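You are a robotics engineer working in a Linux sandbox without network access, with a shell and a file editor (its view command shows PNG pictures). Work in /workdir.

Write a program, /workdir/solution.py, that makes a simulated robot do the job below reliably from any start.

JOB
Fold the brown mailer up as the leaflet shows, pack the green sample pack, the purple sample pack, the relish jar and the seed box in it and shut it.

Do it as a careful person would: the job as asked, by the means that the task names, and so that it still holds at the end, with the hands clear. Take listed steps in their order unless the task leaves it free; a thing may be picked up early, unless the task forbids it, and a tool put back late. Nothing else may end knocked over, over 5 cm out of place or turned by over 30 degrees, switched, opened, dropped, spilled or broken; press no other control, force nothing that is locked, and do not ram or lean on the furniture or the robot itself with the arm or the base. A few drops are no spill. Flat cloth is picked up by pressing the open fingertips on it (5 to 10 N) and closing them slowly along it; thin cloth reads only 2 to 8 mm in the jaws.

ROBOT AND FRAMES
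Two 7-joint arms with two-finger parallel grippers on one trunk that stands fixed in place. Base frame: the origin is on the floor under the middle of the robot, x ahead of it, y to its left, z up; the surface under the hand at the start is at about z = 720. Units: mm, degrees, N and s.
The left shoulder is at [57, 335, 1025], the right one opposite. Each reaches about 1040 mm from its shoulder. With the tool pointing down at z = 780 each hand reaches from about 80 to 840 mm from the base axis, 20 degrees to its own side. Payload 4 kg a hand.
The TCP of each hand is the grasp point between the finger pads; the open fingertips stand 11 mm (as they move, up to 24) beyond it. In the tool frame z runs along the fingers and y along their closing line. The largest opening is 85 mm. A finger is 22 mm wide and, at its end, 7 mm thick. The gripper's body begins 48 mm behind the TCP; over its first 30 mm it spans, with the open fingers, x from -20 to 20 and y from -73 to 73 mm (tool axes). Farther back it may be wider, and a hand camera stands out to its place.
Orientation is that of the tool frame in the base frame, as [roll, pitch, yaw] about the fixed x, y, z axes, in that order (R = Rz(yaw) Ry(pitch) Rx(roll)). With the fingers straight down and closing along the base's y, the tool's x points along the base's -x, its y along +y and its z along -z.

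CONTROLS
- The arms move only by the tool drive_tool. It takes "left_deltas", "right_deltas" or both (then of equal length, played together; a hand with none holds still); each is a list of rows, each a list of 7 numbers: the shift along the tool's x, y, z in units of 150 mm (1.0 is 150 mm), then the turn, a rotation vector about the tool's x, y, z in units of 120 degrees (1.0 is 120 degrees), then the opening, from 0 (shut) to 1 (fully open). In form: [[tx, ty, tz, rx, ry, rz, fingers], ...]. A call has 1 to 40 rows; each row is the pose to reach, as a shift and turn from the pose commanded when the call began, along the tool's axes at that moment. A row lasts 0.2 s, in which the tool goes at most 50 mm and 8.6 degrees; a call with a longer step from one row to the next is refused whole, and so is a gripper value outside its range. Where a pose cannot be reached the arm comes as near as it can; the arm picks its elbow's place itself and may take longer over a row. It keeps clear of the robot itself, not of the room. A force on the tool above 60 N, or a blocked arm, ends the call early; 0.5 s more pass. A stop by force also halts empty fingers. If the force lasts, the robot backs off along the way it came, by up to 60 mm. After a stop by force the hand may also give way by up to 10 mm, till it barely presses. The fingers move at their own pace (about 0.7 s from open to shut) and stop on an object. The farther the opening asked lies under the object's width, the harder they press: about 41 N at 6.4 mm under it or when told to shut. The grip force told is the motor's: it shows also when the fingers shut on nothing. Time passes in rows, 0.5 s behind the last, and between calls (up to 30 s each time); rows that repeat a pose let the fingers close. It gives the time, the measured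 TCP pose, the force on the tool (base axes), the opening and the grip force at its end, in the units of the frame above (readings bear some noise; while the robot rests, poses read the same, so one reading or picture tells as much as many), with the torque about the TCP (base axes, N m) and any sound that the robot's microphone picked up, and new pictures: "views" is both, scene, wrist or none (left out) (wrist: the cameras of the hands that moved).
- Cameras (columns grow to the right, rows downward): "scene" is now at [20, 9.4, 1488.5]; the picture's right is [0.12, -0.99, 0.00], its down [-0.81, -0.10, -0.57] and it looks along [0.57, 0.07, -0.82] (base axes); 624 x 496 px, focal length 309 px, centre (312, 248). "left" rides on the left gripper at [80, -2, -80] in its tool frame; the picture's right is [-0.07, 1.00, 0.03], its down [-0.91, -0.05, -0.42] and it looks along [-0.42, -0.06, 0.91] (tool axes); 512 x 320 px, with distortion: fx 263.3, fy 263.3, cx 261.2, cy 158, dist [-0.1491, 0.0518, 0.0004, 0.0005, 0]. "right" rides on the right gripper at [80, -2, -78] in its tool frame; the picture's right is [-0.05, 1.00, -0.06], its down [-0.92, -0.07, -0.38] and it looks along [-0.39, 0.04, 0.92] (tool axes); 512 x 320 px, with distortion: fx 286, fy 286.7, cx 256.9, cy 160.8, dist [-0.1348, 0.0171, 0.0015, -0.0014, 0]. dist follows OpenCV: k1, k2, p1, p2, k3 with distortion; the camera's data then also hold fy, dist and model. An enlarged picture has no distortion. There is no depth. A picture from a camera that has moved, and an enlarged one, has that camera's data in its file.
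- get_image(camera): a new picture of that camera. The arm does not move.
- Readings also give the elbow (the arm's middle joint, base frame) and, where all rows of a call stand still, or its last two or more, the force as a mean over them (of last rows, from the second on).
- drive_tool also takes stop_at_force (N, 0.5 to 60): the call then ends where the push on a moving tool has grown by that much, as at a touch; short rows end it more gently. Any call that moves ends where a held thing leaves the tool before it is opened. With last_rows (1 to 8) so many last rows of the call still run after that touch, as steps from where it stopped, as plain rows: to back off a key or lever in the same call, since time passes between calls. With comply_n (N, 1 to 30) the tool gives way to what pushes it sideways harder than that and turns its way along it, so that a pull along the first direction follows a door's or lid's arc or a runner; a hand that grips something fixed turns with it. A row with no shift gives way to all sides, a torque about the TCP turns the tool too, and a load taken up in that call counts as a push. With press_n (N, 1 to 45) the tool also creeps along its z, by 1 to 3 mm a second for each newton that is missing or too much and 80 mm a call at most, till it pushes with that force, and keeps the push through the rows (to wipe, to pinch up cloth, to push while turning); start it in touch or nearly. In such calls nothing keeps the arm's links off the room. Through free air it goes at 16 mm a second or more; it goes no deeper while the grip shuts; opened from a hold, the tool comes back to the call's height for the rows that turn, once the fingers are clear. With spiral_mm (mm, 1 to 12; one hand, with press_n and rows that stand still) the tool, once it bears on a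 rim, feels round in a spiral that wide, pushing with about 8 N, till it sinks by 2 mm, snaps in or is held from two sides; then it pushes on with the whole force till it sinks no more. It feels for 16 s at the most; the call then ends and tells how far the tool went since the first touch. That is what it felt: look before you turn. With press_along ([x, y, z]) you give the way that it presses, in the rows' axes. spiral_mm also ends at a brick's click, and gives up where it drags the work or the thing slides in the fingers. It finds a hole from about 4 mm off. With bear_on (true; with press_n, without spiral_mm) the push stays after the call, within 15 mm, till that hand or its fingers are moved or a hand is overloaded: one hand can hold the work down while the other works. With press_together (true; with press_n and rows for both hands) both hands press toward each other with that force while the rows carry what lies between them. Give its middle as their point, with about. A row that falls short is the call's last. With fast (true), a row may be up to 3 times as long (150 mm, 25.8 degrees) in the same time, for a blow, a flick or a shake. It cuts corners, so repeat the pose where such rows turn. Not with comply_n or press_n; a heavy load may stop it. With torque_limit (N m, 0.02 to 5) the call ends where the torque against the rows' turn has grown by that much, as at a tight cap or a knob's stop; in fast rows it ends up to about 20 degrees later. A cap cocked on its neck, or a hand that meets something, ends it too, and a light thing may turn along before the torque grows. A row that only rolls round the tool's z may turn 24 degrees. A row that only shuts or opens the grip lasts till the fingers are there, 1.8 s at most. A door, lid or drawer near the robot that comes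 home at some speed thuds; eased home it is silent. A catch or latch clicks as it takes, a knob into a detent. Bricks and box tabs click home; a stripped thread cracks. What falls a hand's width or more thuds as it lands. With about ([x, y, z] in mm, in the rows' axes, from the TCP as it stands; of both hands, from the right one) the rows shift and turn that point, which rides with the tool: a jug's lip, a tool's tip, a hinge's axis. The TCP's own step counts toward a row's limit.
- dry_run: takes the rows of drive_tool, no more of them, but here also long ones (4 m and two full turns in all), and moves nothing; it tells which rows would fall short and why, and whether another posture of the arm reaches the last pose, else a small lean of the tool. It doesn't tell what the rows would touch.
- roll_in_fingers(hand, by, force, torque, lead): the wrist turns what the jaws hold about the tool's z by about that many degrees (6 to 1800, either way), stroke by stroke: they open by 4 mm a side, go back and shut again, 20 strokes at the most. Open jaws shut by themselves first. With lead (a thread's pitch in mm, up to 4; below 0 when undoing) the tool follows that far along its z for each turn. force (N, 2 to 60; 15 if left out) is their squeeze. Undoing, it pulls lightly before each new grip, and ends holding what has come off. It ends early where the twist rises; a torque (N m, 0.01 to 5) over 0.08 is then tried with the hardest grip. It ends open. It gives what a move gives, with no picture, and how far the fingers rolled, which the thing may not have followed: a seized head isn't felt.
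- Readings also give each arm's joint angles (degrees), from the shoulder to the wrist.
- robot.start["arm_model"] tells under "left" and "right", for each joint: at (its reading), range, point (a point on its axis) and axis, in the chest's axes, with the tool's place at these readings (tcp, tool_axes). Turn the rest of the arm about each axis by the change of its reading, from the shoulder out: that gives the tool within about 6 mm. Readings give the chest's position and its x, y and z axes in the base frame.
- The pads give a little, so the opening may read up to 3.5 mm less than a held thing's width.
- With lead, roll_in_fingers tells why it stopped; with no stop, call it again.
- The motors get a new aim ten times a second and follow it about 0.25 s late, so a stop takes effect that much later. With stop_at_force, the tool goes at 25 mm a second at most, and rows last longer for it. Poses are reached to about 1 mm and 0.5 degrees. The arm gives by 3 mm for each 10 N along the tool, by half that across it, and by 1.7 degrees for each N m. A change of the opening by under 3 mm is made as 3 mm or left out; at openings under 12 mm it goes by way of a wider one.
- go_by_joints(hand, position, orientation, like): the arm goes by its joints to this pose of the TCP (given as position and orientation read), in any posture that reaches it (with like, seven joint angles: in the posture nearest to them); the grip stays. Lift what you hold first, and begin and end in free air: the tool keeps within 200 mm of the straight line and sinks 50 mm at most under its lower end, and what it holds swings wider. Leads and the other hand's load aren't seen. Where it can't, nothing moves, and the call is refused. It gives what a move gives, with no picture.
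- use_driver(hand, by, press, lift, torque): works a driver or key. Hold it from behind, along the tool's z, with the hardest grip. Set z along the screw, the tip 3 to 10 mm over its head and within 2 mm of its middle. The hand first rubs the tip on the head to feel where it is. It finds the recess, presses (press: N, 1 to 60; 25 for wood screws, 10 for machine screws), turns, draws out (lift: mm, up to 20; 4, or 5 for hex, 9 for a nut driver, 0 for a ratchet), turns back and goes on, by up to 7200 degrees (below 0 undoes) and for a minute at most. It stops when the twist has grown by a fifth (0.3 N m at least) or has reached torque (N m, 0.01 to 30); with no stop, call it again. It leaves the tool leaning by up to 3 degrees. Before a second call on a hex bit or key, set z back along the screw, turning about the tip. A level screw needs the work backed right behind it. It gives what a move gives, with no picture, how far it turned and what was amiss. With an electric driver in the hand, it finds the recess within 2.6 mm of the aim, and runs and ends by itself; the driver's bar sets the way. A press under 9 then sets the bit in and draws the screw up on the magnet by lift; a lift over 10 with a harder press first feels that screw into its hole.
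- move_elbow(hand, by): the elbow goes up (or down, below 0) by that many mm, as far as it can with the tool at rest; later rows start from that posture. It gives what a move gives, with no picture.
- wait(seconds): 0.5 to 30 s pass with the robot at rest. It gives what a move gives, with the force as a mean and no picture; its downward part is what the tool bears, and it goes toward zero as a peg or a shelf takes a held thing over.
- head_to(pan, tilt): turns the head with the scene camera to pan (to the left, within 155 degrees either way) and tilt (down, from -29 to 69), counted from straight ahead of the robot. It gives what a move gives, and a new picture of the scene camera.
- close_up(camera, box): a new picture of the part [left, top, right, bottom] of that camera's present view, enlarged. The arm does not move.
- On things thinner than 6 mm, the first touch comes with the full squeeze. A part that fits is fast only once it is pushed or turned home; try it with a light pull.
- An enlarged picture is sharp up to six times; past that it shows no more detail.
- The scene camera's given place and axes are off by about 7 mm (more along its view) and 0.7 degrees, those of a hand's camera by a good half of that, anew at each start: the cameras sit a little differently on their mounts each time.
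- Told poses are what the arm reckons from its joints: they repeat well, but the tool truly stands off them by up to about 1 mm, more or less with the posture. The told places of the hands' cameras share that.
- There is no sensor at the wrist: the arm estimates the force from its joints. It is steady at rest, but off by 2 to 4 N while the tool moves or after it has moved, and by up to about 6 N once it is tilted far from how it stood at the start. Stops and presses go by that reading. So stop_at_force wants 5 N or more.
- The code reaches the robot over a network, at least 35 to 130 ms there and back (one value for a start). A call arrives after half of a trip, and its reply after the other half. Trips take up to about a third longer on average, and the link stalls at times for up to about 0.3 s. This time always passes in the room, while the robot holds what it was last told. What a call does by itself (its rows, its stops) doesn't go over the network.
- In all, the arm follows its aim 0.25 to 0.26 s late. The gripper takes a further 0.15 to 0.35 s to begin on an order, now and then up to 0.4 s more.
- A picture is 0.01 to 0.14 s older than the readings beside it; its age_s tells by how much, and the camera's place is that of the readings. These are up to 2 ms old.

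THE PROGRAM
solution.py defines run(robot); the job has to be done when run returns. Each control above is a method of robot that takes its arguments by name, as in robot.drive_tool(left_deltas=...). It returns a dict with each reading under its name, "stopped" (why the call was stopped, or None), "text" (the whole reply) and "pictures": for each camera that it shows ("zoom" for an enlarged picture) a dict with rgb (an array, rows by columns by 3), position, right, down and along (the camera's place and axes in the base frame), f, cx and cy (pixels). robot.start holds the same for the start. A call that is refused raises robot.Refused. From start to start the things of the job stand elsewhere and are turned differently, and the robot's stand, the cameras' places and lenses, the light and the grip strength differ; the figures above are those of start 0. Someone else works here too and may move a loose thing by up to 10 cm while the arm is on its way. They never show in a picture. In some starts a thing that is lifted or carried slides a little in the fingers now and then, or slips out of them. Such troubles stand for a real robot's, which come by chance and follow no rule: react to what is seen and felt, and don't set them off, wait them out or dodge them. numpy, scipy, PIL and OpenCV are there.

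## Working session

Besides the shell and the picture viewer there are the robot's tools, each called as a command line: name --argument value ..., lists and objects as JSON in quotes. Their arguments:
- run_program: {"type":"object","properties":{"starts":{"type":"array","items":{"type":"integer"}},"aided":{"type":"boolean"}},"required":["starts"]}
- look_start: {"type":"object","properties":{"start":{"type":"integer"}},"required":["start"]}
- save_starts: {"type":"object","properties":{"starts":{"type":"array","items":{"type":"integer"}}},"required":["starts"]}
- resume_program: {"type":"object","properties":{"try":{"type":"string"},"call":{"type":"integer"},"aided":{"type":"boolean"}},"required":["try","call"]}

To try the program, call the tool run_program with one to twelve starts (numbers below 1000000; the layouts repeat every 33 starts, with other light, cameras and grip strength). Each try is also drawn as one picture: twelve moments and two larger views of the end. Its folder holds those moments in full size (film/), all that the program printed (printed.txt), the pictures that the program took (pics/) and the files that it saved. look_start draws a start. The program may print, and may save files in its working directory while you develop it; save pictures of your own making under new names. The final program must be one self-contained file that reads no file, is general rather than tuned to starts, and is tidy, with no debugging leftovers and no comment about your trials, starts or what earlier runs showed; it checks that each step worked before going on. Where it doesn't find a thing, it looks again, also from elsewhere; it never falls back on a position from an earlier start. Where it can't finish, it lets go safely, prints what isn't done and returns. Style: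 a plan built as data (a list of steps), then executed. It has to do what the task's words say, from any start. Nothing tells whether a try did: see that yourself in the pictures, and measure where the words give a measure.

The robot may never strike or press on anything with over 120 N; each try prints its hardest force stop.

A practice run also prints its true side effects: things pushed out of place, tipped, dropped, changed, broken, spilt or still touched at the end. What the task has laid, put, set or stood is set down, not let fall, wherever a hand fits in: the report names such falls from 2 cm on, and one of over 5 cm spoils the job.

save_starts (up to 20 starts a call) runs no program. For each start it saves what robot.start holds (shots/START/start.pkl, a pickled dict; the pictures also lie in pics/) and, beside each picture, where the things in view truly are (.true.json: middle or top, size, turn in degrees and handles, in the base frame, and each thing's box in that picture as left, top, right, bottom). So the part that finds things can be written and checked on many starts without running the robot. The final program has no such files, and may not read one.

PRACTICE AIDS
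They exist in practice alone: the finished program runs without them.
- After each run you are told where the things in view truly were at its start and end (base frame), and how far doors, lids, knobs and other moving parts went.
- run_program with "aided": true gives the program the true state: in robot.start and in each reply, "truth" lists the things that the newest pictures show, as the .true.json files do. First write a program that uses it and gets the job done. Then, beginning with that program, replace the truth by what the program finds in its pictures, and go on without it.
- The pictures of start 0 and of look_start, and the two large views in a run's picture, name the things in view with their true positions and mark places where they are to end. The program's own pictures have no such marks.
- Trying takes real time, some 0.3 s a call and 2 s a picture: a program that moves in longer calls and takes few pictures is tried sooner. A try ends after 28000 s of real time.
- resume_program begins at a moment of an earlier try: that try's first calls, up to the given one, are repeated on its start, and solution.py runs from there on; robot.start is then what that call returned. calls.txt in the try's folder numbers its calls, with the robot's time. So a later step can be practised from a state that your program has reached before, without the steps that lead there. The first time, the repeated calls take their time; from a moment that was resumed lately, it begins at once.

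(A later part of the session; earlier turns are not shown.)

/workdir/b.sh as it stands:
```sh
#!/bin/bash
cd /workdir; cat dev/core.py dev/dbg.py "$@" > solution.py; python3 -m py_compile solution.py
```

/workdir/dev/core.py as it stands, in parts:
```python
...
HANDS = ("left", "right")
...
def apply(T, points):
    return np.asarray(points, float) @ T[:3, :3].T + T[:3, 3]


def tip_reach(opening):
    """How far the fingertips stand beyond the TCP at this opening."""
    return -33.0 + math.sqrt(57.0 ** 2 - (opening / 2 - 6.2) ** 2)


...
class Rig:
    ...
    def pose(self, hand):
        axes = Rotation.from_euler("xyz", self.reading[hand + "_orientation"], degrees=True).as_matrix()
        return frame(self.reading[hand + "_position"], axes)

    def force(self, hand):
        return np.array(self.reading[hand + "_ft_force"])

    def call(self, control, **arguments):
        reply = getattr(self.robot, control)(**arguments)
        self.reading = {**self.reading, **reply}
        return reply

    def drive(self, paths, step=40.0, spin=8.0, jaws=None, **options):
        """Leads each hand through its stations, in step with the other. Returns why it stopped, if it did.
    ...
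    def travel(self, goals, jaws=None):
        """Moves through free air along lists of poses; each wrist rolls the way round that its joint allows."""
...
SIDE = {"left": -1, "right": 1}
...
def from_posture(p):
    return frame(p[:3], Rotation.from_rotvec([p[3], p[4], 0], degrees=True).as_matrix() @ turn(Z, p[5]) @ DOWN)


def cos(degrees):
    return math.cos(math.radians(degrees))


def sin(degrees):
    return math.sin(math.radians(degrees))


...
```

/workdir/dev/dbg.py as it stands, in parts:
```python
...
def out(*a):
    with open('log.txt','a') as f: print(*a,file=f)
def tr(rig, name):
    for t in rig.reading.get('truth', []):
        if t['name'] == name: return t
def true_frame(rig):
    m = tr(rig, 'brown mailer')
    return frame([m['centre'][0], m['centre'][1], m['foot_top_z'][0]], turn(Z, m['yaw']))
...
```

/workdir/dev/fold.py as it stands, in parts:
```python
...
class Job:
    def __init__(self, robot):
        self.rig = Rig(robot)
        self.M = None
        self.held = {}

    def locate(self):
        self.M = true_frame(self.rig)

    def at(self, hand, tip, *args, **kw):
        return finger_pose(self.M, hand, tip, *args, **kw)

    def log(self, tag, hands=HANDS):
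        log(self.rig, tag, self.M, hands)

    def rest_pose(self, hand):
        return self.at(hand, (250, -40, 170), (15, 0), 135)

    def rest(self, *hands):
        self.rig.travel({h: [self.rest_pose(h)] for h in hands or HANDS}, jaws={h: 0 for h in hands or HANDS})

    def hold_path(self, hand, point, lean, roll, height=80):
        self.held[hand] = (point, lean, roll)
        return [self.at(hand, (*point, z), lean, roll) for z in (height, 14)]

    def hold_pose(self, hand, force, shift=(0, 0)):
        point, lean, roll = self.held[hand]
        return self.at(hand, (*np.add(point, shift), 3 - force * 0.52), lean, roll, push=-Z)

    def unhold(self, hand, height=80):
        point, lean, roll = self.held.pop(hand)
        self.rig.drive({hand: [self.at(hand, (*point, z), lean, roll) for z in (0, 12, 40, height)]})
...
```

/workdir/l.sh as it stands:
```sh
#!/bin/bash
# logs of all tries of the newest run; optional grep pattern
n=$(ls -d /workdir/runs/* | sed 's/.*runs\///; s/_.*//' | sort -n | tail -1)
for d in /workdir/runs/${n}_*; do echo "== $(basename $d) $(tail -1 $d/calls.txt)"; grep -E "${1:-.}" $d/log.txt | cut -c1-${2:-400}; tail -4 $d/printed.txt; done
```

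run_program --starts '[68,2,35,101,134]' --aided true

```text
start 68: the program ran to its end; ended at 95 s after 29 calls; force stops 0; side effects: sample box is still touched; picture: runs/021_start68/film.png
truly, at the start (base frame, mm): brown mailer middle [462.0, -13.0, 722.0], turned -110.0 degrees; sample pack middle [705.0, -334.0, 738.0], turned -49.0 degrees; brown mailer inside top [466.0, -14.0, 723.0], turned -110.0 degrees; sample pack middle [737.0, 140.0, 738.0], turned -112.0 degrees; relish jar middle [702.0, 282.0, 738.0], turned -94.0 degrees; seed box middle [558.0, -294.0, 729.0], turned 107.0 degrees; brown mailer right back ear middle [501.0, -154.0, 722.0], turned to 0.0 degrees (shut 90.0, open 0.0); brown mailer right lid wing middle [586.0, -172.0, 722.0], turned to 0.0 degrees (shut 90.0, open 0.0); brown mailer right wall top middle [408.0, -163.0, 722.0], turned to 0.0 degrees (shut 90.0, open 0.0); brown mailer right inner wall middle [397.0, -193.0, 722.0], turned to 0.0 degrees (shut 90.0, open 0.0); brown mailer right outer wall middle [419.0, -133.0, 722.0], turned to -0.0 degrees (shut 90.0, open 0.0); brown mailer back wall middle [543.0, -42.0, 722.0], turned to -0.0 degrees (shut 90.0, open 0.0); brown mailer lid middle [621.0, -70.0, 722.0], turned to -0.0 degrees (shut 90.0, open 0.0); brown mailer left inner wall middle [527.0, 167.0, 722.0], turned to 0.0 degrees (shut 90.0, open 0.0); brown mailer left wall top middle [516.0, 137.0, 722.0], turned to 0.0 degrees (shut 90.0, open 0.0); brown mailer right front ear middle [342.0, -97.0, 722.0], turned to -0.0 degrees (shut 90.0, open 0.0)
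truly, at the end (base frame, mm): brown mailer middle [494.0, 0.0, 722.0], turned -97.0 degrees; sample pack middle [705.0, -334.0, 738.0], turned -49.0 degrees; brown mailer inside top [498.0, 0.0, 723.0], turned -97.0 degrees; sample pack middle [737.0, 140.0, 738.0], turned -112.0 degrees; relish jar middle [702.0, 282.0, 738.0], turned -94.0 degrees; seed box middle [558.0, -294.0, 729.0], turned 107.0 degrees; brown mailer back wall middle [579.0, -10.0, 722.0], turned to 0.0 degrees (shut 90.0, open 0.0); brown mailer right front ear middle [395.0, -108.0, 722.0], turned to 0.0 degrees (shut 90.0, open 0.0); brown mailer front wall middle [409.0, 11.0, 722.0], turned to 0.0 degrees (shut 90.0, open 0.0); brown mailer left outer wall middle [510.0, 127.0, 722.0], turned to 0.0 degrees (shut 90.0, open 0.0); brown mailer left back ear middle [592.0, 109.0, 722.0], turned to 0.0 degrees (shut 90.0, open 0.0); brown mailer left wall top middle [514.0, 159.0, 722.0], turned to 0.0 degrees (shut 90.0, open 0.0); brown mailer right outer wall middle [478.0, -126.0, 722.0], turned to 0.0 degrees (shut 90.0, open 0.0); brown mailer left front ear middle [425.0, 129.0, 722.0], turned to 0.0 degrees (shut 90.0, open 0.0); brown mailer right wall top middle [474.0, -159.0, 722.0], turned to 0.0 degrees (shut 90.0, open 0.0); brown mailer lid middle [662.0, -21.0, 722.0], turned to -0.0 degrees (shut 90.0, open 0.0)
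truly, parts that move: brown mailer right back ear turns from 90 (shut) to 0 (open) degrees: 0 at the start, 0 to 0 on the way, 0 at the end; brown mailer right lid wing turns from 90 (shut) to 0 (open) degrees: 0 at the start, 0 to 0 on the way, 0 at the end; brown mailer right wall top turns from 90 (shut) to 0 (open) degrees: 0 at the start, 0 to 0 on the way, 0 at the end; brown mailer right inner wall turns from 90 (shut) to 0 (open) degrees: 0 at the start, 0 to 0 on the way, 0 at the end; brown mailer right outer wall turns from 90 (shut) to 0 (open) degrees: -0 at the start, -0 to -0 on the way, 0 at the end; brown mailer back wall turns from 90 (shut) to 0 (open) degrees: -0 at the start, -0 to -0 on the way, 0 at the end; brown mailer lid turns from 90 (shut) to 0 (open) degrees: -0 at the start, -0 to -0 on the way, -0 at the end; brown mailer left inner wall turns from 90 (shut) to 0 (open) degrees: 0 at the start, 0 to 0.1 on the way, 0.1 at the end

start 2: the program ran to its end; ended at 96 s after 29 calls; force stops 0; side effects: sample box is still touched; picture: runs/021_start2/film.png
truly, at the start (base frame, mm): brown mailer middle [462.0, -13.0, 722.0], turned -110.0 degrees; sample pack middle [705.0, -333.0, 738.0], turned -49.0 degrees; brown mailer inside top [466.0, -14.0, 723.0], turned -110.0 degrees; sample pack middle [737.0, 140.0, 738.0], turned -112.0 degrees; relish jar middle [702.0, 282.0, 738.0], turned -94.0 degrees; seed box middle [558.0, -293.0, 729.0], turned 107.0 degrees; brown mailer left inner wall middle [527.0, 168.0, 722.0], turned to 0.0 degrees (shut 90.0, open 0.0); brown mailer left wall top middle [516.0, 138.0, 722.0], turned to 0.0 degrees (shut 90.0, open 0.0); brown mailer left outer wall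 middle [505.0, 107.0, 722.0], turned to -0.0 degrees (shut 90.0, open 0.0); brown mailer left back ear middle [582.0, 72.0, 722.0], turned to 0.0 degrees (shut 90.0, open 0.0); brown mailer left front ear middle [423.0, 128.0, 722.0], turned to -0.0 degrees (shut 90.0, open 0.0); brown mailer left lid wing middle [659.0, 32.0, 722.0], turned to 0.0 degrees (shut 90.0, open 0.0); brown mailer right back ear middle [501.0, -154.0, 722.0], turned to 0.0 degrees (shut 90.0, open 0.0); brown mailer right lid wing middle [586.0, -172.0, 722.0], turned to 0.0 degrees (shut 90.0, open 0.0); brown mailer back wall middle [543.0, -42.0, 722.0], turned to -0.0 degrees (shut 90.0, open 0.0); brown mailer front wall middle [382.0, 16.0, 722.0], turned to 0.0 degrees (shut 90.0, open 0.0)
truly, at the end (base frame, mm): brown mailer middle [498.0, -1.0, 722.0], turned -97.0 degrees; brown mailer inside top [502.0, -2.0, 723.0], turned -97.0 degrees; sample pack middle [737.0, 140.0, 738.0], turned -112.0 degrees; relish jar middle [702.0, 282.0, 738.0], turned -94.0 degrees; brown mailer back wall middle [583.0, -12.0, 722.0], turned to 0.0 degrees (shut 90.0, open 0.0); brown mailer front wall middle [414.0, 9.0, 722.0], turned to 0.0 degrees (shut 90.0, open 0.0); brown mailer right front ear middle [400.0, -110.0, 722.0], turned to 0.0 degrees (shut 90.0, open 0.0); brown mailer left outer wall middle [514.0, 125.0, 722.0], turned to 0.0 degrees (shut 90.0, open 0.0); brown mailer left back ear middle [596.0, 108.0, 722.0], turned to 0.0 degrees (shut 90.0, open 0.0); brown mailer left wall top middle [518.0, 158.0, 722.0], turned to 0.0 degrees (shut 90.0, open 0.0); brown mailer right outer wall middle [483.0, -128.0, 722.0], turned to 0.0 degrees (shut 90.0, open 0.0); brown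 mailer left front ear middle [429.0, 128.0, 722.0], turned to 0.0 degrees (shut 90.0, open 0.0); brown mailer lid middle [666.0, -22.0, 722.0], turned to -0.0 degrees (shut 90.0, open 0.0); brown mailer right wall top middle [479.0, -160.0, 722.0], turned to 0.0 degrees (shut 90.0, open 0.0); brown mailer left inner wall middle [521.0, 189.0, 722.0], turned to 0.0 degrees (shut 90.0, open 0.0); brown mailer right back ear middle [567.0, -130.0, 722.0], turned to 0.0 degrees (shut 90.0, open 0.0)
truly, parts that move: brown mailer left inner wall turns from 90 (shut) to 0 (open) degrees: 0 at the start, 0 to 0 on the way, 0 at the end; brown mailer left wall top turns from 90 (shut) to 0 (open) degrees: 0 at the start, 0 to 0 on the way, 0 at the end; brown mailer left outer wall turns from 90 (shut) to 0 (open) degrees: -0 at the start, -0 to -0 on the way, 0 at the end; brown mailer left back ear turns from 90 (shut) to 0 (open) degrees: 0 at the start, 0 to 0 on the way, 0 at the end; brown mailer left front ear turns from 90 (shut) to 0 (open) degrees: -0 at the start, -0 to -0 on the way, 0 at the end; brown mailer left lid wing turns from 90 (shut) to 0 (open) degrees: 0 at the start, 0 to 0 on the way, 0 at the end; brown mailer right back ear turns from 90 (shut) to 0 (open) degrees: 0 at the start, 0 to 0 on the way, 0 at the end; brown mailer right lid wing turns from 90 (shut) to 0 (open) degrees: 0 at the start, 0 to 0 on the way, 0 at the end

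start 35: the program ran to its end; ended at 94 s after 29 calls; force stops 0; side effects: sample box is still touched; picture: runs/021_start35/film.png
truly, at the start (base frame, mm): brown mailer middle [462.0, -13.0, 722.0], turned -110.0 degrees; sample pack middle [705.0, -334.0, 738.0], turned -49.0 degrees; brown mailer inside top [466.0, -14.0, 723.0], turned -110.0 degrees; sample pack middle [737.0, 140.0, 738.0], turned -112.0 degrees; relish jar middle [702.0, 282.0, 738.0], turned -94.0 degrees; seed box middle [558.0, -294.0, 729.0], turned 107.0 degrees; brown mailer left wall top middle [516.0, 137.0, 722.0], turned to 0.0 degrees (shut 90.0, open 0.0); brown mailer left inner wall middle [527.0, 167.0, 722.0], turned to 0.0 degrees (shut 90.0, open 0.0); brown mailer left outer wall middle [505.0, 107.0, 722.0], turned to -0.0 degrees (shut 90.0, open 0.0); brown mailer left back ear middle [582.0, 71.0, 722.0], turned to 0.0 degrees (shut 90.0, open 0.0); brown mailer left front ear middle [423.0, 128.0, 722.0], turned to -0.0 degrees (shut 90.0, open 0.0); brown mailer right back ear middle [501.0, -154.0, 722.0], turned to 0.0 degrees (shut 90.0, open 0.0); brown mailer right lid wing middle [586.0, -172.0, 722.0], turned to 0.0 degrees (shut 90.0, open 0.0); brown mailer right wall top middle [408.0, -163.0, 722.0], turned to 0.0 degrees (shut 90.0, open 0.0); brown mailer right inner wall middle [397.0, -193.0, 722.0], turned to 0.0 degrees (shut 90.0, open 0.0); brown mailer right outer wall middle [419.0, -133.0, 722.0], turned to -0.0 degrees (shut 90.0, open 0.0)
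truly, at the end (base frame, mm): brown mailer middle [495.0, -1.0, 722.0], turned -97.0 degrees; sample pack middle [705.0, -334.0, 738.0], turned -49.0 degrees; brown mailer inside top [499.0, -1.0, 723.0], turned -97.0 degrees; sample pack middle [737.0, 140.0, 738.0], turned -112.0 degrees; relish jar middle [702.0, 282.0, 738.0], turned -94.0 degrees; seed box middle [558.0, -294.0, 729.0], turned 107.0 degrees; brown mailer back wall middle [581.0, -11.0, 722.0], turned to 0.0 degrees (shut 90.0, open 0.0); brown mailer front wall middle [411.0, 9.0, 722.0], turned to 0.0 degrees (shut 90.0, open 0.0); brown mailer right front ear middle [398.0, -110.0, 722.0], turned to 0.0 degrees (shut 90.0, open 0.0); brown mailer left outer wall middle [511.0, 126.0, 722.0], turned to 0.0 degrees (shut 90.0, open 0.0); brown mailer left back ear middle [593.0, 108.0, 722.0], turned to 0.0 degrees (shut 90.0, open 0.0); brown mailer right outer wall middle [480.0, -127.0, 722.0], turned to 0.0 degrees (shut 90.0, open 0.0); brown mailer left wall top middle [515.0, 158.0, 722.0], turned to 0.0 degrees (shut 90.0, open 0.0); brown mailer left front ear middle [426.0, 128.0, 722.0], turned to 0.0 degrees (shut 90.0, open 0.0); brown mailer right wall top middle [476.0, -160.0, 722.0], turned to 0.0 degrees (shut 90.0, open 0.0); brown mailer lid middle [664.0, -21.0, 722.0], turned to -0.0 degrees (shut 90.0, open 0.0)
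truly, parts that move: brown mailer left wall top turns from 90 (shut) to 0 (open) degrees: 0 at the start, 0 to 0 on the way, 0 at the end; brown mailer left inner wall turns from 90 (shut) to 0 (open) degrees: 0 at the start, 0 to 0 on the way, 0 at the end; brown mailer left outer wall turns from 90 (shut) to 0 (open) degrees: -0 at the start, -0 to -0 on the way, 0 at the end; brown mailer left back ear turns from 90 (shut) to 0 (open) degrees: 0 at the start, 0 to 0 on the way, 0 at the end; brown mailer left front ear turns from 90 (shut) to 0 (open) degrees: -0 at the start, -0 to -0 on the way, 0 at the end; brown mailer right back ear turns from 90 (shut) to 0 (open) degrees: 0 at the start, 0 to 0 on the way, 0 at the end; brown mailer right lid wing turns from 90 (shut) to 0 (open) degrees: 0 at the start, 0 to 0 on the way, 0 at the end; brown mailer right wall top turns from 90 (shut) to 0 (open) degrees: 0 at the start, 0 to 0 on the way, 0 at the end

start 101: the program ran to its end; ended at 99 s after 41 calls; force stops 0; side effects: sample box is still touched; picture: runs/021_start101/film.png
truly, at the start (base frame, mm): brown mailer middle [462.0, -13.0, 722.0], turned -110.0 degrees; sample pack middle [705.0, -334.0, 738.0], turned -49.0 degrees; brown mailer inside top [466.0, -14.0, 723.0], turned -110.0 degrees; sample pack middle [737.0, 140.0, 738.0], turned -112.0 degrees; relish jar middle [702.0, 282.0, 738.0], turned -94.0 degrees; seed box middle [558.0, -294.0, 729.0], turned 107.0 degrees; brown mailer right inner wall middle [397.0, -193.0, 722.0], turned to 0.0 degrees (shut 90.0, open 0.0); brown mailer right back ear middle [501.0, -154.0, 722.0], turned to 0.0 degrees (shut 90.0, open 0.0); brown mailer right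 wall top middle [408.0, -163.0, 722.0], turned to 0.0 degrees (shut 90.0, open 0.0); brown mailer right outer wall middle [419.0, -133.0, 722.0], turned to -0.0 degrees (shut 90.0, open 0.0); brown mailer right lid wing middle [586.0, -172.0, 722.0], turned to 0.0 degrees (shut 90.0, open 0.0); keeper bar middle [478.0, 562.0, 725.0], turned 12.0 degrees; brown mailer right front ear middle [342.0, -97.0, 722.0], turned to -0.0 degrees (shut 90.0, open 0.0); keeper bar middle [570.0, 533.0, 725.0], turned -7.0 degrees; brown mailer back wall middle [543.0, -42.0, 722.0], turned to -0.0 degrees (shut 90.0, open 0.0); brown mailer lid middle [621.0, -70.0, 722.0], turned to -0.0 degrees (shut 90.0, open 0.0)
truly, at the end (base frame, mm): brown mailer middle [486.0, -20.0, 722.0], turned -103.0 degrees; brown mailer inside top [490.0, -21.0, 723.0], turned -103.0 degrees; sample pack middle [737.0, 140.0, 738.0], turned -112.0 degrees; relish jar middle [702.0, 282.0, 738.0], turned -94.0 degrees; brown mailer front wall middle [428.0, -6.0, 751.0], turned to 82.7 degrees (shut 90.0, open 0.0); brown mailer back wall middle [569.0, -40.0, 722.0], turned to 0.0 degrees (shut 90.0, open 0.0); brown mailer right front ear middle [395.0, -121.0, 749.0], turned to -10.6 degrees (shut 90.0, open 0.0); brown mailer left outer wall middle [516.0, 104.0, 722.0], turned to -0.0 degrees (shut 90.0, open 0.0); brown mailer left back ear middle [596.0, 77.0, 722.0], turned to 0.1 degrees (shut 90.0, open 0.0); brown mailer left front ear middle [451.0, 111.0, 749.0], turned to -10.6 degrees (shut 90.0, open 0.0); brown mailer left wall top middle [523.0, 136.0, 722.0], turned to 0.0 degrees (shut 90.0, open 0.0); brown mailer right outer wall middle [456.0, -144.0, 722.0], turned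 to 0.0 degrees (shut 90.0, open 0.0); brown mailer lid middle [651.0, -59.0, 722.0], turned to -0.0 degrees (shut 90.0, open 0.0); brown mailer right wall top middle [449.0, -175.0, 722.0], turned to -0.0 degrees (shut 90.0, open 0.0); brown mailer left inner wall middle [531.0, 167.0, 722.0], turned to 0.0 degrees (shut 90.0, open 0.0); brown mailer right back ear middle [540.0, -156.0, 722.0], turned to 0.0 degrees (shut 90.0, open 0.0)
truly, parts that move: brown mailer right inner wall turns from 90 (shut) to 0 (open) degrees: 0 at the start, 0 to 0 on the way, -0 at the end; brown mailer right back ear turns from 90 (shut) to 0 (open) degrees: 0 at the start, 0 to 0 on the way, 0 at the end; brown mailer right wall top turns from 90 (shut) to 0 (open) degrees: 0 at the start, 0 to 0 on the way, -0 at the end; brown mailer right outer wall turns from 90 (shut) to 0 (open) degrees: -0 at the start, -0 to 0.1 on the way, 0 at the end; brown mailer right lid wing turns from 90 (shut) to 0 (open) degrees: 0 at the start, 0 to 0 on the way, 0 at the end; brown mailer right front ear turns from 90 (shut) to 0 (open) degrees: -0 at the start, -23.8 to -0 on the way, -10.6 at the end; brown mailer back wall turns from 90 (shut) to 0 (open) degrees: -0 at the start, -0 to -0 on the way, 0 at the end; brown mailer lid turns from 90 (shut) to 0 (open) degrees: -0 at the start, -0 to -0 on the way, -0 at the end

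start 134: the program ran to its end; ended at 102 s after 32 calls; force stops 0; side effects: sample box is still touched; picture: runs/021_start134/film.png
truly, at the start (base frame, mm): brown mailer middle [462.0, -13.0, 722.0], turned -110.0 degrees; sample pack middle [705.0, -334.0, 738.0], turned -49.0 degrees; brown mailer inside top [466.0, -14.0, 723.0], turned -110.0 degrees; sample pack middle [737.0, 140.0, 738.0], turned -112.0 degrees; relish jar middle [702.0, 282.0, 738.0], turned -94.0 degrees; seed box middle [558.0, -294.0, 729.0], turned 107.0 degrees; brown mailer right lid wing middle [586.0, -172.0, 722.0], turned to 0.0 degrees (shut 90.0, open 0.0); brown mailer right back ear middle [501.0, -154.0, 722.0], turned to 0.0 degrees (shut 90.0, open 0.0); brown mailer left wall top middle [516.0, 137.0, 722.0], turned to 0.0 degrees (shut 90.0, open 0.0); brown mailer left inner wall middle [527.0, 167.0, 722.0], turned to 0.0 degrees (shut 90.0, open 0.0); brown mailer left outer wall middle [505.0, 107.0, 722.0], turned to -0.0 degrees (shut 90.0, open 0.0); brown mailer left back ear middle [582.0, 71.0, 722.0], turned to 0.0 degrees (shut 90.0, open 0.0); brown mailer left front ear middle [423.0, 128.0, 722.0], turned to -0.0 degrees (shut 90.0, open 0.0); brown mailer right inner wall middle [397.0, -193.0, 722.0], turned to 0.0 degrees (shut 90.0, open 0.0); brown mailer right wall top middle [408.0, -163.0, 722.0], turned to 0.0 degrees (shut 90.0, open 0.0); brown mailer right outer wall middle [419.0, -133.0, 722.0], turned to -0.0 degrees (shut 90.0, open 0.0)
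truly, at the end (base frame, mm): brown mailer middle [495.0, -3.0, 722.0], turned -97.0 degrees; sample pack middle [705.0, -334.0, 738.0], turned -49.0 degrees; brown mailer inside top [499.0, -4.0, 723.0], turned -97.0 degrees; sample pack middle [737.0, 140.0, 738.0], turned -112.0 degrees; relish jar middle [702.0, 282.0, 738.0], turned -94.0 degrees; seed box middle [558.0, -294.0, 729.0], turned 107.0 degrees; brown mailer back wall middle [580.0, -13.0, 722.0], turned to 0.0 degrees (shut 90.0, open 0.0); brown mailer front wall middle [410.0, 7.0, 722.0], turned to 0.0 degrees (shut 90.0, open 0.0); brown mailer right front ear middle [397.0, -112.0, 722.0], turned to 0.0 degrees (shut 90.0, open 0.0); brown mailer left outer wall middle [510.0, 124.0, 722.0], turned to 0.0 degrees (shut 90.0, open 0.0); brown mailer left back ear middle [592.0, 106.0, 722.0], turned to 0.0 degrees (shut 90.0, open 0.0); brown mailer left wall top middle [513.0, 156.0, 722.0], turned to 0.0 degrees (shut 90.0, open 0.0); brown mailer right outer wall middle [480.0, -130.0, 722.0], turned to -0.0 degrees (shut 90.0, open 0.0); brown mailer left front ear middle [425.0, 126.0, 722.0], turned to 0.0 degrees (shut 90.0, open 0.0); brown mailer right wall top middle [476.0, -162.0, 722.0], turned to 0.0 degrees (shut 90.0, open 0.0); brown mailer lid middle [663.0, -23.0, 722.0], turned to -0.0 degrees (shut 90.0, open 0.0)
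truly, parts that move: brown mailer right lid wing turns from 90 (shut) to 0 (open) degrees: 0 at the start, 0 to 0.1 on the way, 0.1 at the end; brown mailer right back ear turns from 90 (shut) to 0 (open) degrees: 0 at the start, 0 to 0 on the way, 0 at the end; brown mailer left wall top turns from 90 (shut) to 0 (open) degrees: 0 at the start, 0 to 0 on the way, 0 at the end; brown mailer left inner wall turns from 90 (shut) to 0 (open) degrees: 0 at the start, 0 to 0 on the way, 0 at the end; brown mailer left outer wall turns from 90 (shut) to 0 (open) degrees: -0 at the start, -0 to -0 on the way, 0 at the end; brown mailer left back ear turns from 90 (shut) to 0 (open) degrees: 0 at the start, 0 to 0 on the way, 0 at the end; brown mailer left front ear turns from 90 (shut) to 0 (open) degrees: -0 at the start, -0 to -0 on the way, 0 at the end; brown mailer right inner wall turns from 90 (shut) to 0 (open) degrees: 0 at the start, 0 to 0 on the way, 0 at the end
```

```bash
cd /workdir && ./l.sh '^pry|reach'
```

```text
== 021_start101 41 99.2 s wait
[4] steered: l tip[-275.7 -123.5  143.2] err[0. 0. 0.] F[-2.1 -0.1 -1. ] o0.0 | r tip[134.1 197.4 120.5] err[0. 0. 0.] F[ 1.1  1.3 -0.5] o0.0 | M462,-13,722 y-110 t0  ['left hand out of reach, approached as far as the arm can: row 1 (row 1: joint 6, 7 at its end (1 is at the shoulder); short by 19.0 mm and 3.0 degrees)']
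[6] steered: l tip[-273.2 -124.6  140.1] err[0. 0. 0.] F[-2.4 -1.3 -1.6] o0.0 | r tip[103.3 221.   95.5] err[0. 0. 0.] F[-1.1 -1.1  0.8] o0.0 | M462,-13,722 y-110 t0  ['left hand out of reach, approached as far as the arm can: row 1 (row 1: joint 6, 7 at its end (1 is at the shoulder); short by 19.0 mm and 3.0 degrees)']
[9] steered: l tip[-270.6 -125.4  137.3] err[0. 0. 0.] F[ 0.4 -1.  -0.1] o0.0 | r tip[ 88.5 232.8  82.9] err[0. 0. 0.] F[0.7 0.1 0.3] o0.0 | M462,-13,722 y-110 t0  ['left hand out of reach, approached as far as the arm can: row 1 (row 1: joint 6, 7 at its end (1 is at the shoulder); short by 18.0 mm and 2.0 degrees)']
[11] steered: l tip[-268.2 -126.5  134.1] err[0. 0. 0.] F[-0.4  0.1 -0.2] o0.0 | r tip[ 83.1 236.6  77.6] err[0. 0. 0.] F[-0.2  1.   0.6] o0.0 | M462,-13,722 y-110 t0  ['left hand out of reach, approached as far as the arm can: row 1 (row 1: joint 6, 7 at its end (1 is at the shoulder); short by 18.0 mm and 2.0 degrees)']
[14] steered: l tip[-266.6 -128.   131.6] err[0. 0. 0.] F[-0.   0.9 -1.1] o0.0 | r tip[ 81.7 239.1  73.4] err[0. 0. 0.] F[1.6 0.6 0.9] o0.0 | M462,-13,722 y-110 t0  ['left hand out of reach, approached as far as the arm can: row 1 (row 1: joint 6, 7 at its end (1 is at the shoulder); short by 21.0 mm and 3.0 degrees)']
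[26] lifted: r tip[  34.8 -110.3   17.7] err[0. 0. 0.] F[  1.7 -17.5  -0.9] o0.0 | M471,-15,722 y-108 t0 fW=16 ['right hand out of reach, approached as far as the arm can: row 9 (row 9: the arm would meet the other arm; short by 3.0 mm and 0.0 degrees)']
pry 10.5 | w0 95.3 F3.9 3.9 -> 46.6 | w0 97.4 F4.2 4.2 -> 49.5 | w8 97.8 F3.4 2.9 -> 56.6 | w0 133.8 F4.5 4.5 -> 67.8 | w0 134.3 F3.8 3.8 -> 71.4 | w8 134.6 F5.2 5.0 -> 79.6 | w0 146.1 F15.9 15.9 -> 82.7  82.7
== 021_start134 32 101.8 s wait
pry 0.0 | w0 0.0 F0.7 0.7 -> 0.0 | w0 0.0 F1.8 1.8 -> 0.0 | w8 0.0 F0.9 0.9 -> 0.0 | w0 0.0 F1.3 1.3 -> 0.0 | w0 0.0 F1.4 1.4 -> 0.0 | w8 0.0 F0.9 0.8 -> 0.0 | w0 0.0 F0.4 0.4 -> 0.0  0.0
== 021_start2 29 95.5 s wait
pry 0.0 | w0 0.0 F2.3 2.3 -> 0.0 | w0 0.0 F2.6 2.6 -> 0.0 | w8 0.0 F2.3 1.7 -> 0.0 | w0 0.0 F3.9 3.9 -> 0.0 | w0 0.0 F1.8 1.8 -> 0.0 | w8 0.0 F2.3 2.4 -> 0.0 | w0 0.0 F2.4 2.4 -> 0.0  0.0
== 021_start35 29 94.3 s wait
pry 0.0 | w0 0.0 F2.0 2.0 -> 0.0 | w0 0.0 F2.7 2.7 -> 0.0 | w8 0.0 F2.6 2.8 -> 0.0 | w0 0.0 F3.6 3.6 -> 0.0 | w0 0.0 F1.7 1.7 -> 0.0 | w8 0.0 F2.6 2.6 -> 0.0 | w0 0.0 F1.8 1.8 -> 0.0  0.0
== 021_start68 29 95.0 s wait
pry 0.0 | w0 0.0 F3.6 3.6 -> 0.0 | w0 0.0 F3.4 3.4 -> 0.0 | w8 0.0 F1.4 1.4 -> 0.0 | w0 0.0 F2.4 2.4 -> 0.0 | w0 0.0 F1.6 1.6 -> 0.0 | w8 0.0 F2.2 2.4 -> 0.0 | w0 0.0 F2.4 2.4 -> 0.0  0.0
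```

```bash
cd /workdir && ./l.sh 'push|lifted' 330
```

```text
== 021_start101 41 99.2 s wait
[24] push: l tip[29.3 12.8  5. ] err[-1.1 14.  18.4] F[-3.2 10.  23. ] o0.0 | r tip[  33.8 -115.8    1. ] err[ -1.4 -11.7   1. ] F[  2.2 -21.3   5. ] o0.0 | M468,-14,722 y-109 t0  
[26] lifted: r tip[  34.8 -110.3   17.7] err[0. 0. 0.] F[  1.7 -17.5  -0.9] o0.0 | M471,-15,722 y-108 t0 fW=16 ['right hand out of reach, approached as far as the arm can: row 9 (row 9: the arm would meet the other arm; short by 3.0 mm and 0.0 degrees)']
== 021_start134 32 101.8 s wait
[21] push: l tip[30.2 10.1  3.9] err[-0.1 11.5 17.4] F[-4.1  6.8 30.1] o0.0 | r tip[  34.8 -104.6    1.7] err[-0.2 -0.9  1.7] F[ 0.5 -3.5  6.5] o0.0 | M493,-2,722 y-97 t0  
[27] lifted: r tip[ 34.7 -81.5  38.5] err[-0.3  0.  -0.4] F[-0.2 -1.2  0.6] o0.0 | M493,-2,722 y-97 t0  
== 021_start2 29 95.5 s wait
[17] push: l tip[31.  11.   3.7] err[ 0.8 12.4 17.2] F[-0.9 11.9 27. ] o0.0 | r tip[  33.8 -104.2    2.8] err[-1.2 -0.5  2.8] F[-2.5 -2.9  4.9] o0.0 | M495,0,722 y-97 t0  
[22] lifted: r tip[ 35.3 -81.4  38.9] err[0.3 0.2 0. ] F[-1.  -1.7  1.6] o0.0 | M493,0,722 y-97 t0  
== 021_start35 29 94.3 s wait
[17] push: l tip[30.5 10.7  4. ] err[ 0.2 12.1 17.5] F[-4.2  7.6 30.2] o0.0 | r tip[  35.2 -101.9    2.8] err[0.2 1.6 2.8] F[ 2.  -1.2  6. ] o0.0 | M494,0,722 y-97 t0  
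[22] lifted: r tip[ 34.4 -82.   38.9] err[-0.5 -0.5  0. ] F[-0.4 -1.4 -1. ] o0.0 | M494,0,722 y-97 t0  
== 021_start68 29 95.0 s wait
[16] push: l tip[30.6  9.3  3.9] err[ 0.3 10.7 17.4] F[-3.6  6.8 28.1] o0.0 | r tip[  33.9 -104.1    2.4] err[-1.1 -0.5  2.4] F[-0.6 -3.9  5.5] o0.0 | M493,1,722 y-97 t0  
[22] lifted: r tip[ 34.4 -82.2  38.2] err[-0.5 -0.7 -0.7] F[-0.1 -0.9 -0.3] o0.0 | M493,1,722 y-97 t0  
```

```bash
cd /workdir
python3 -c "
import pickle,glob,numpy as np
np.set_printoptions(precision=2,suppress=True,linewidth=160)
s=pickle.load(open('shots/2/start.pkl','rb'))
for h in ('left','right'):
    m=s['arm_model'][h]
    print(h, {k:v for k,v in m.items() if k!='joints'} if isinstance(m,dict) else '')
    for j in m['joints']: print(j)
A=[]
for f in glob.glob('shots/*/start.pkl'):
    s=pickle.load(open(f,'rb')); A.append(s['left_joint angles']+s['right_joint angles']+s['left_position']+s['right_position']+s['chest position'])
A=np.array(A); print(A.min(0)); print(A.max(0))
"
```

```text
left {'at': [-1.3, 32.2, -37.96, 77.82, 19.66, 76.54, 143.07], 'range': [[-175.0, 175.0], [-126.0, 126.0], [-175.0, 175.0], [2.0, 145.0], [-175.0, 175.0], [-117.0, 117.0], [-175.0, 175.0]], 'point': [[60.0, 330.0, -128.4], [59.9, 335.4, 0.0], [171.8, 344.3, 178.0], [280.7, 341.7, 358.1], [439.6, 215.0, 311.9], [522.0, 153.0, 287.3], [521.9, 152.7, 119.8]], 'axis': [[0.0, 0.0, -1.0], [-0.0227, 0.9997, 0.0], [0.5327, 0.0121, 0.8462], [0.5025, 0.8, -0.3278], [0.778, -0.5838, -0.232], [0.6001, 0.8, -0.0006], [0.0003, -0.0009, -1.0]], 'slides': [False, False, False, False, False, False, False], 'tcp': [521.9, 152.6, -22.2], 'tool_axes': [[-1.0, -0.001, -0.0003], [-0.001, 1.0, -0.0009], [0.0003, -0.0009, -1.0]]}Traceback (most recent call last):
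  File "<string>", line 8, in <module>
    for j in m['joints']: print(j)
             ~^^^^^^^^^^
KeyError: 'joints'
```

```bash
cd /workdir && python3 -c "
import pickle,glob,numpy as np
np.set_printoptions(precision=1,suppress=True,linewidth=200)
s=pickle.load(open('shots/2/start.pkl','rb'))
print(s['arm_model']['right'])
A=[]
for f in glob.glob('shots/*/start.pkl'):
    s=pickle.load(open(f,'rb')); A.append(list(s['left_joint angles'])+list(s['right_joint angles'])+list(s['left_position'])+list(s['right_position'])+list(s['chest position']))
A=np.array(A); print(A.min(0)); print(A.max(0))
"; head -c 600 runs/021_start101/pics/000_left.json
```

```text
{'at': [-33.19, 38.68, -73.89, 81.11, 37.05, 87.08, 141.26], 'range': [[-175.0, 175.0], [-126.0, 126.0], [-175.0, 175.0], [2.0, 145.0], [-175.0, 175.0], [-117.0, 117.0], [-175.0, 175.0]], 'point': [[60.0, -330.0, -128.4], [57.1, -334.5, 0.0], [163.6, -411.8, 164.2], [270.6, -479.7, 332.3], [430.1, -345.5, 325.6], [512.5, -279.2, 320.2], [512.6, -279.2, 152.7]], 'axis': [[0.0, 0.0, 1.0], [0.5474, 0.8369, 0.0], [-0.523, 0.3421, -0.7806], [-0.4757, 0.6428, 0.6004], [-0.7795, -0.6243, 0.0507], [-0.6252, 0.7805, -0.0015], [-0.0012, 0.001, 1.0]], 'slides': [False, False, False, False, False, False, False], 'tcp': [512.8, -279.4, 10.7], 'tool_axes': [[-1.0, 0.0007, -0.0012], [0.0007, 1.0, -0.001], [0.0012, -0.001, -1.0]]}
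[ -47.5   17.9  -83.2   60.4  -36.2   64.6 -162.4  -39.9   17.3  -78.8   73.5  -35.3   68.3 -149.6  375.1   27.4  948.9  393.8 -665.4  957.2   -0.2   -0.2 1024.6]
[  26.9   42.9   58.7   93.4   42.6   87.2  162.8   37.8   47.8   67.3   90.3   46.2   87.4  146.4  585.1  651.3 1067.5  575.   -10.6 1064.     0.2    0.3 1025. ]
{"position": [340.3, 632.2, 1123.8], "right": [-0.0528, 0.9964, -0.0665], "down": [0.8841, 0.0776, 0.4607], "along": [0.4642, -0.0345, -0.8851], "f": 276.7, "cx": 267.2, "cy": 159.9, "fy": 277.1, "dist": [-0.1351, 0.0315, 0.0008, 0.0015, 0], "model": "radial", "age_s": 0.03}
```

View /workdir/runs/021_start101/film.png

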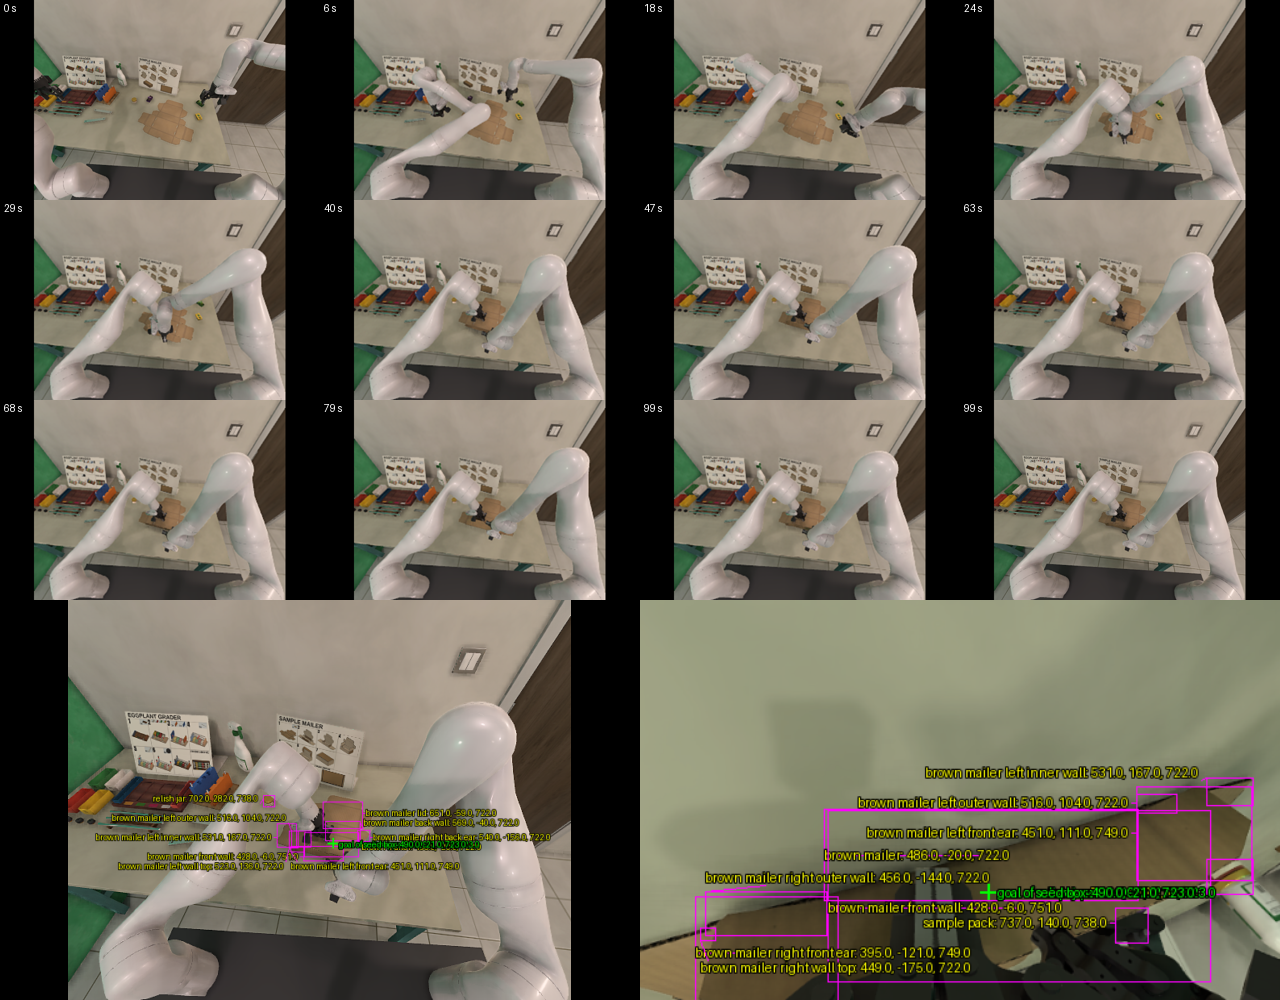

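```bash
cd /workdir && python3 - <<'EOF'
s=open('dev/fold.py').read()
s=s.replace('''    def locate(self):
        self.M = true_frame(self.rig)
''','''    def locate(self):
        self.M = true_frame(self.rig)
        if self.table is not None:
            self.M[2, 3] = self.table

    def tip(self, hand):
        return apply(self.rig.pose(hand), Z * tip_reach(self.rig.reading[hand + "_opening"]))

    def home(self):
        for h in HANDS:
            T = from_posture([430, -SIDE[h] * 290, 980, 0, 0, SIDE[h] * 110])
            self.rig.call("go_by_joints", hand=h, position=T[:3, 3].tolist(),
                          orientation=Rotation.from_matrix(T[:3, :3]).as_euler("xyz", degrees=True).tolist(), like=[-45, 38, -70, 100, 38, 78, 65])
            self.rig.aim[h] = T
            out(h, self.rig.reading[h + '_joint angles'], self.rig.reading[h + '_elbow'], self.rig.reading['time'])

    def feel_table(self, hand, point):
        rig = self.rig
        rig.travel({hand: [self.at(hand, (*point, z), (0, 0), 110) for z in (80, 15)]}, jaws={hand: 0})
        rig.drive({hand: [self.at(hand, (*point, -10), (0, 0), 110)]}, step=2, stop_at_force=6)
        self.table = self.tip(hand)[2] - 3
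        out('table', self.table, self.M[2, 3], rig.force(hand))
        self.M[2, 3] = self.table
        rig.drive({hand: [self.at(hand, (*point, 80), (0, 0), 110)]})
''').replace("self.M = None\n","self.M = self.table = None\n")
open('dev/fold.py','w').write(s)
EOF
cat > dev/x.py <<'EOF'
def run(robot):
    job = Job(robot); job.locate(); job.home()
    job.feel_table('right', (0, 0)); job.rest()
    rig, hand, other = job.rig, 'right', 'left'
    fw=lambda:(tr(rig,'brown mailer front wall') or {'now':-1})['now']
    hinge, outward, length = np.array([45,-56.5,0]), -Y, 57.5
    rig.travel({other: job.hold_path(other, (-30, 25), (35, 0), 175)})
    rig.drive({other: [job.hold_pose(other, 45)]}, step=8)
    def edge(angle, radius, roll, offset=(0, 0, 0)):
        return job.at(hand, hinge + radius * (cos(angle) * outward + sin(angle) * Z) + offset, (0,0), roll, push=-outward)
    F=lambda: (job.M[:3,:3].T@rig.force(hand))
    T=lambda: apply(np.linalg.inv(job.M), job.tip(hand))
    for roll in (120, 150, 180):
        job.locate()
        rig.travel({hand: [edge(0, 70, roll, 40*Z), edge(0, 65, roll, 8*Z)]})
        rig.drive({hand: [edge(0, 63, roll, -2.5*Z)]}, step=4)
        s=f'pop roll{roll}: z{T()[2]:.1f} '
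        for d in (5,10,15,19,23,27):
            rig.drive({hand: [edge(0, 57.5-d, roll, -2.5*Z)], other:[job.hold_pose(other,45,(0,-d*.6))]}, step=3)
            s+=f'| {d}: y{T()[1]:.1f} z{T()[2]:.1f} F{F()[1]:.0f},{F()[2]:.0f} '
            if abs(F()[1])<d*.5 and d>5: break
        out(s, fw())
        rig.drive({hand: [edge(0, 63, roll, 0*Z),edge(0, 63, roll, 10*Z)], other:[job.hold_pose(other,45)]}, step=6)
    for d,roll in [(d,r) for d in (5,8,11,14,17) for r in (180,120)]:
        job.locate()
        rig.travel({hand: [edge(0, 65, roll, 8*Z)]})
        rig.drive({hand: [edge(0, 63, roll, -2.5*Z),edge(0, 57.5-d, roll, -2.5*Z)], other:[job.hold_pose(other,45),job.hold_pose(other,45,(0,-d*.6))]}, step=3)
        s=f'lift {d} roll{roll}: F{F()[1]:.0f} '
        rig.drive({hand: [edge(a, 57.5, roll, d*Y) for a in range(0,13,3)]})
        s+=f'{fw()} z{T()[2]:.1f} F{F()[1]:.0f},{F()[2]:.0f} '
        rig.drive({hand: [edge(a, 57.5, roll, d*Y) for a in range(15,31,3)]})
        s+=f'{fw()} z{T()[2]:.1f} F{F()[1]:.0f},{F()[2]:.0f}'
        rig.drive({hand: [edge(25, 75, roll)], other:[job.hold_pose(other,45)]},step=10)
        out(s, '->', fw())
        if fw()>6: break
    def P(angle, radius=45):
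        n = np.array([0, sin(angle), cos(angle)])
        return job.at(hand, np.array([55, -56.5 - radius * cos(angle), 1.5 + radius * sin(angle)]) - 1.5 * n, (15, -22*min(1,angle/60)), 180, push=n)
    rig.travel({hand:[P(15,75)]})
    rig.drive({hand: [P(5, 70),P(5,50),P(20,48),P(40,45)]}, step=4)
    a0=40; s=f'pry {fw()} '
    for top,wait in ((110,0),(110,5),(110,10),(110,30),(140,0),(140,10),(140,20)):
        rig.drive({hand: [P(a) for a in np.linspace(a0, top, 8)]}, step=12)
        f=np.linalg.norm(rig.force(hand))
        if wait: rig.call('wait',seconds=wait)
        s+=f'| w{wait} {fw()} F{f:.1f} {np.linalg.norm(rig.force(hand)):.1f}'
        a0=top*.35
        rig.drive({hand: [P(a) for a in np.linspace(top,a0, 7)]}, step=12)
        s+=f' -> {fw()} '
    rig.call('wait',seconds=20)
    out(s, fw())
EOF
./b.sh dev/fold.py dev/x.py
```

```text
(no output)
```

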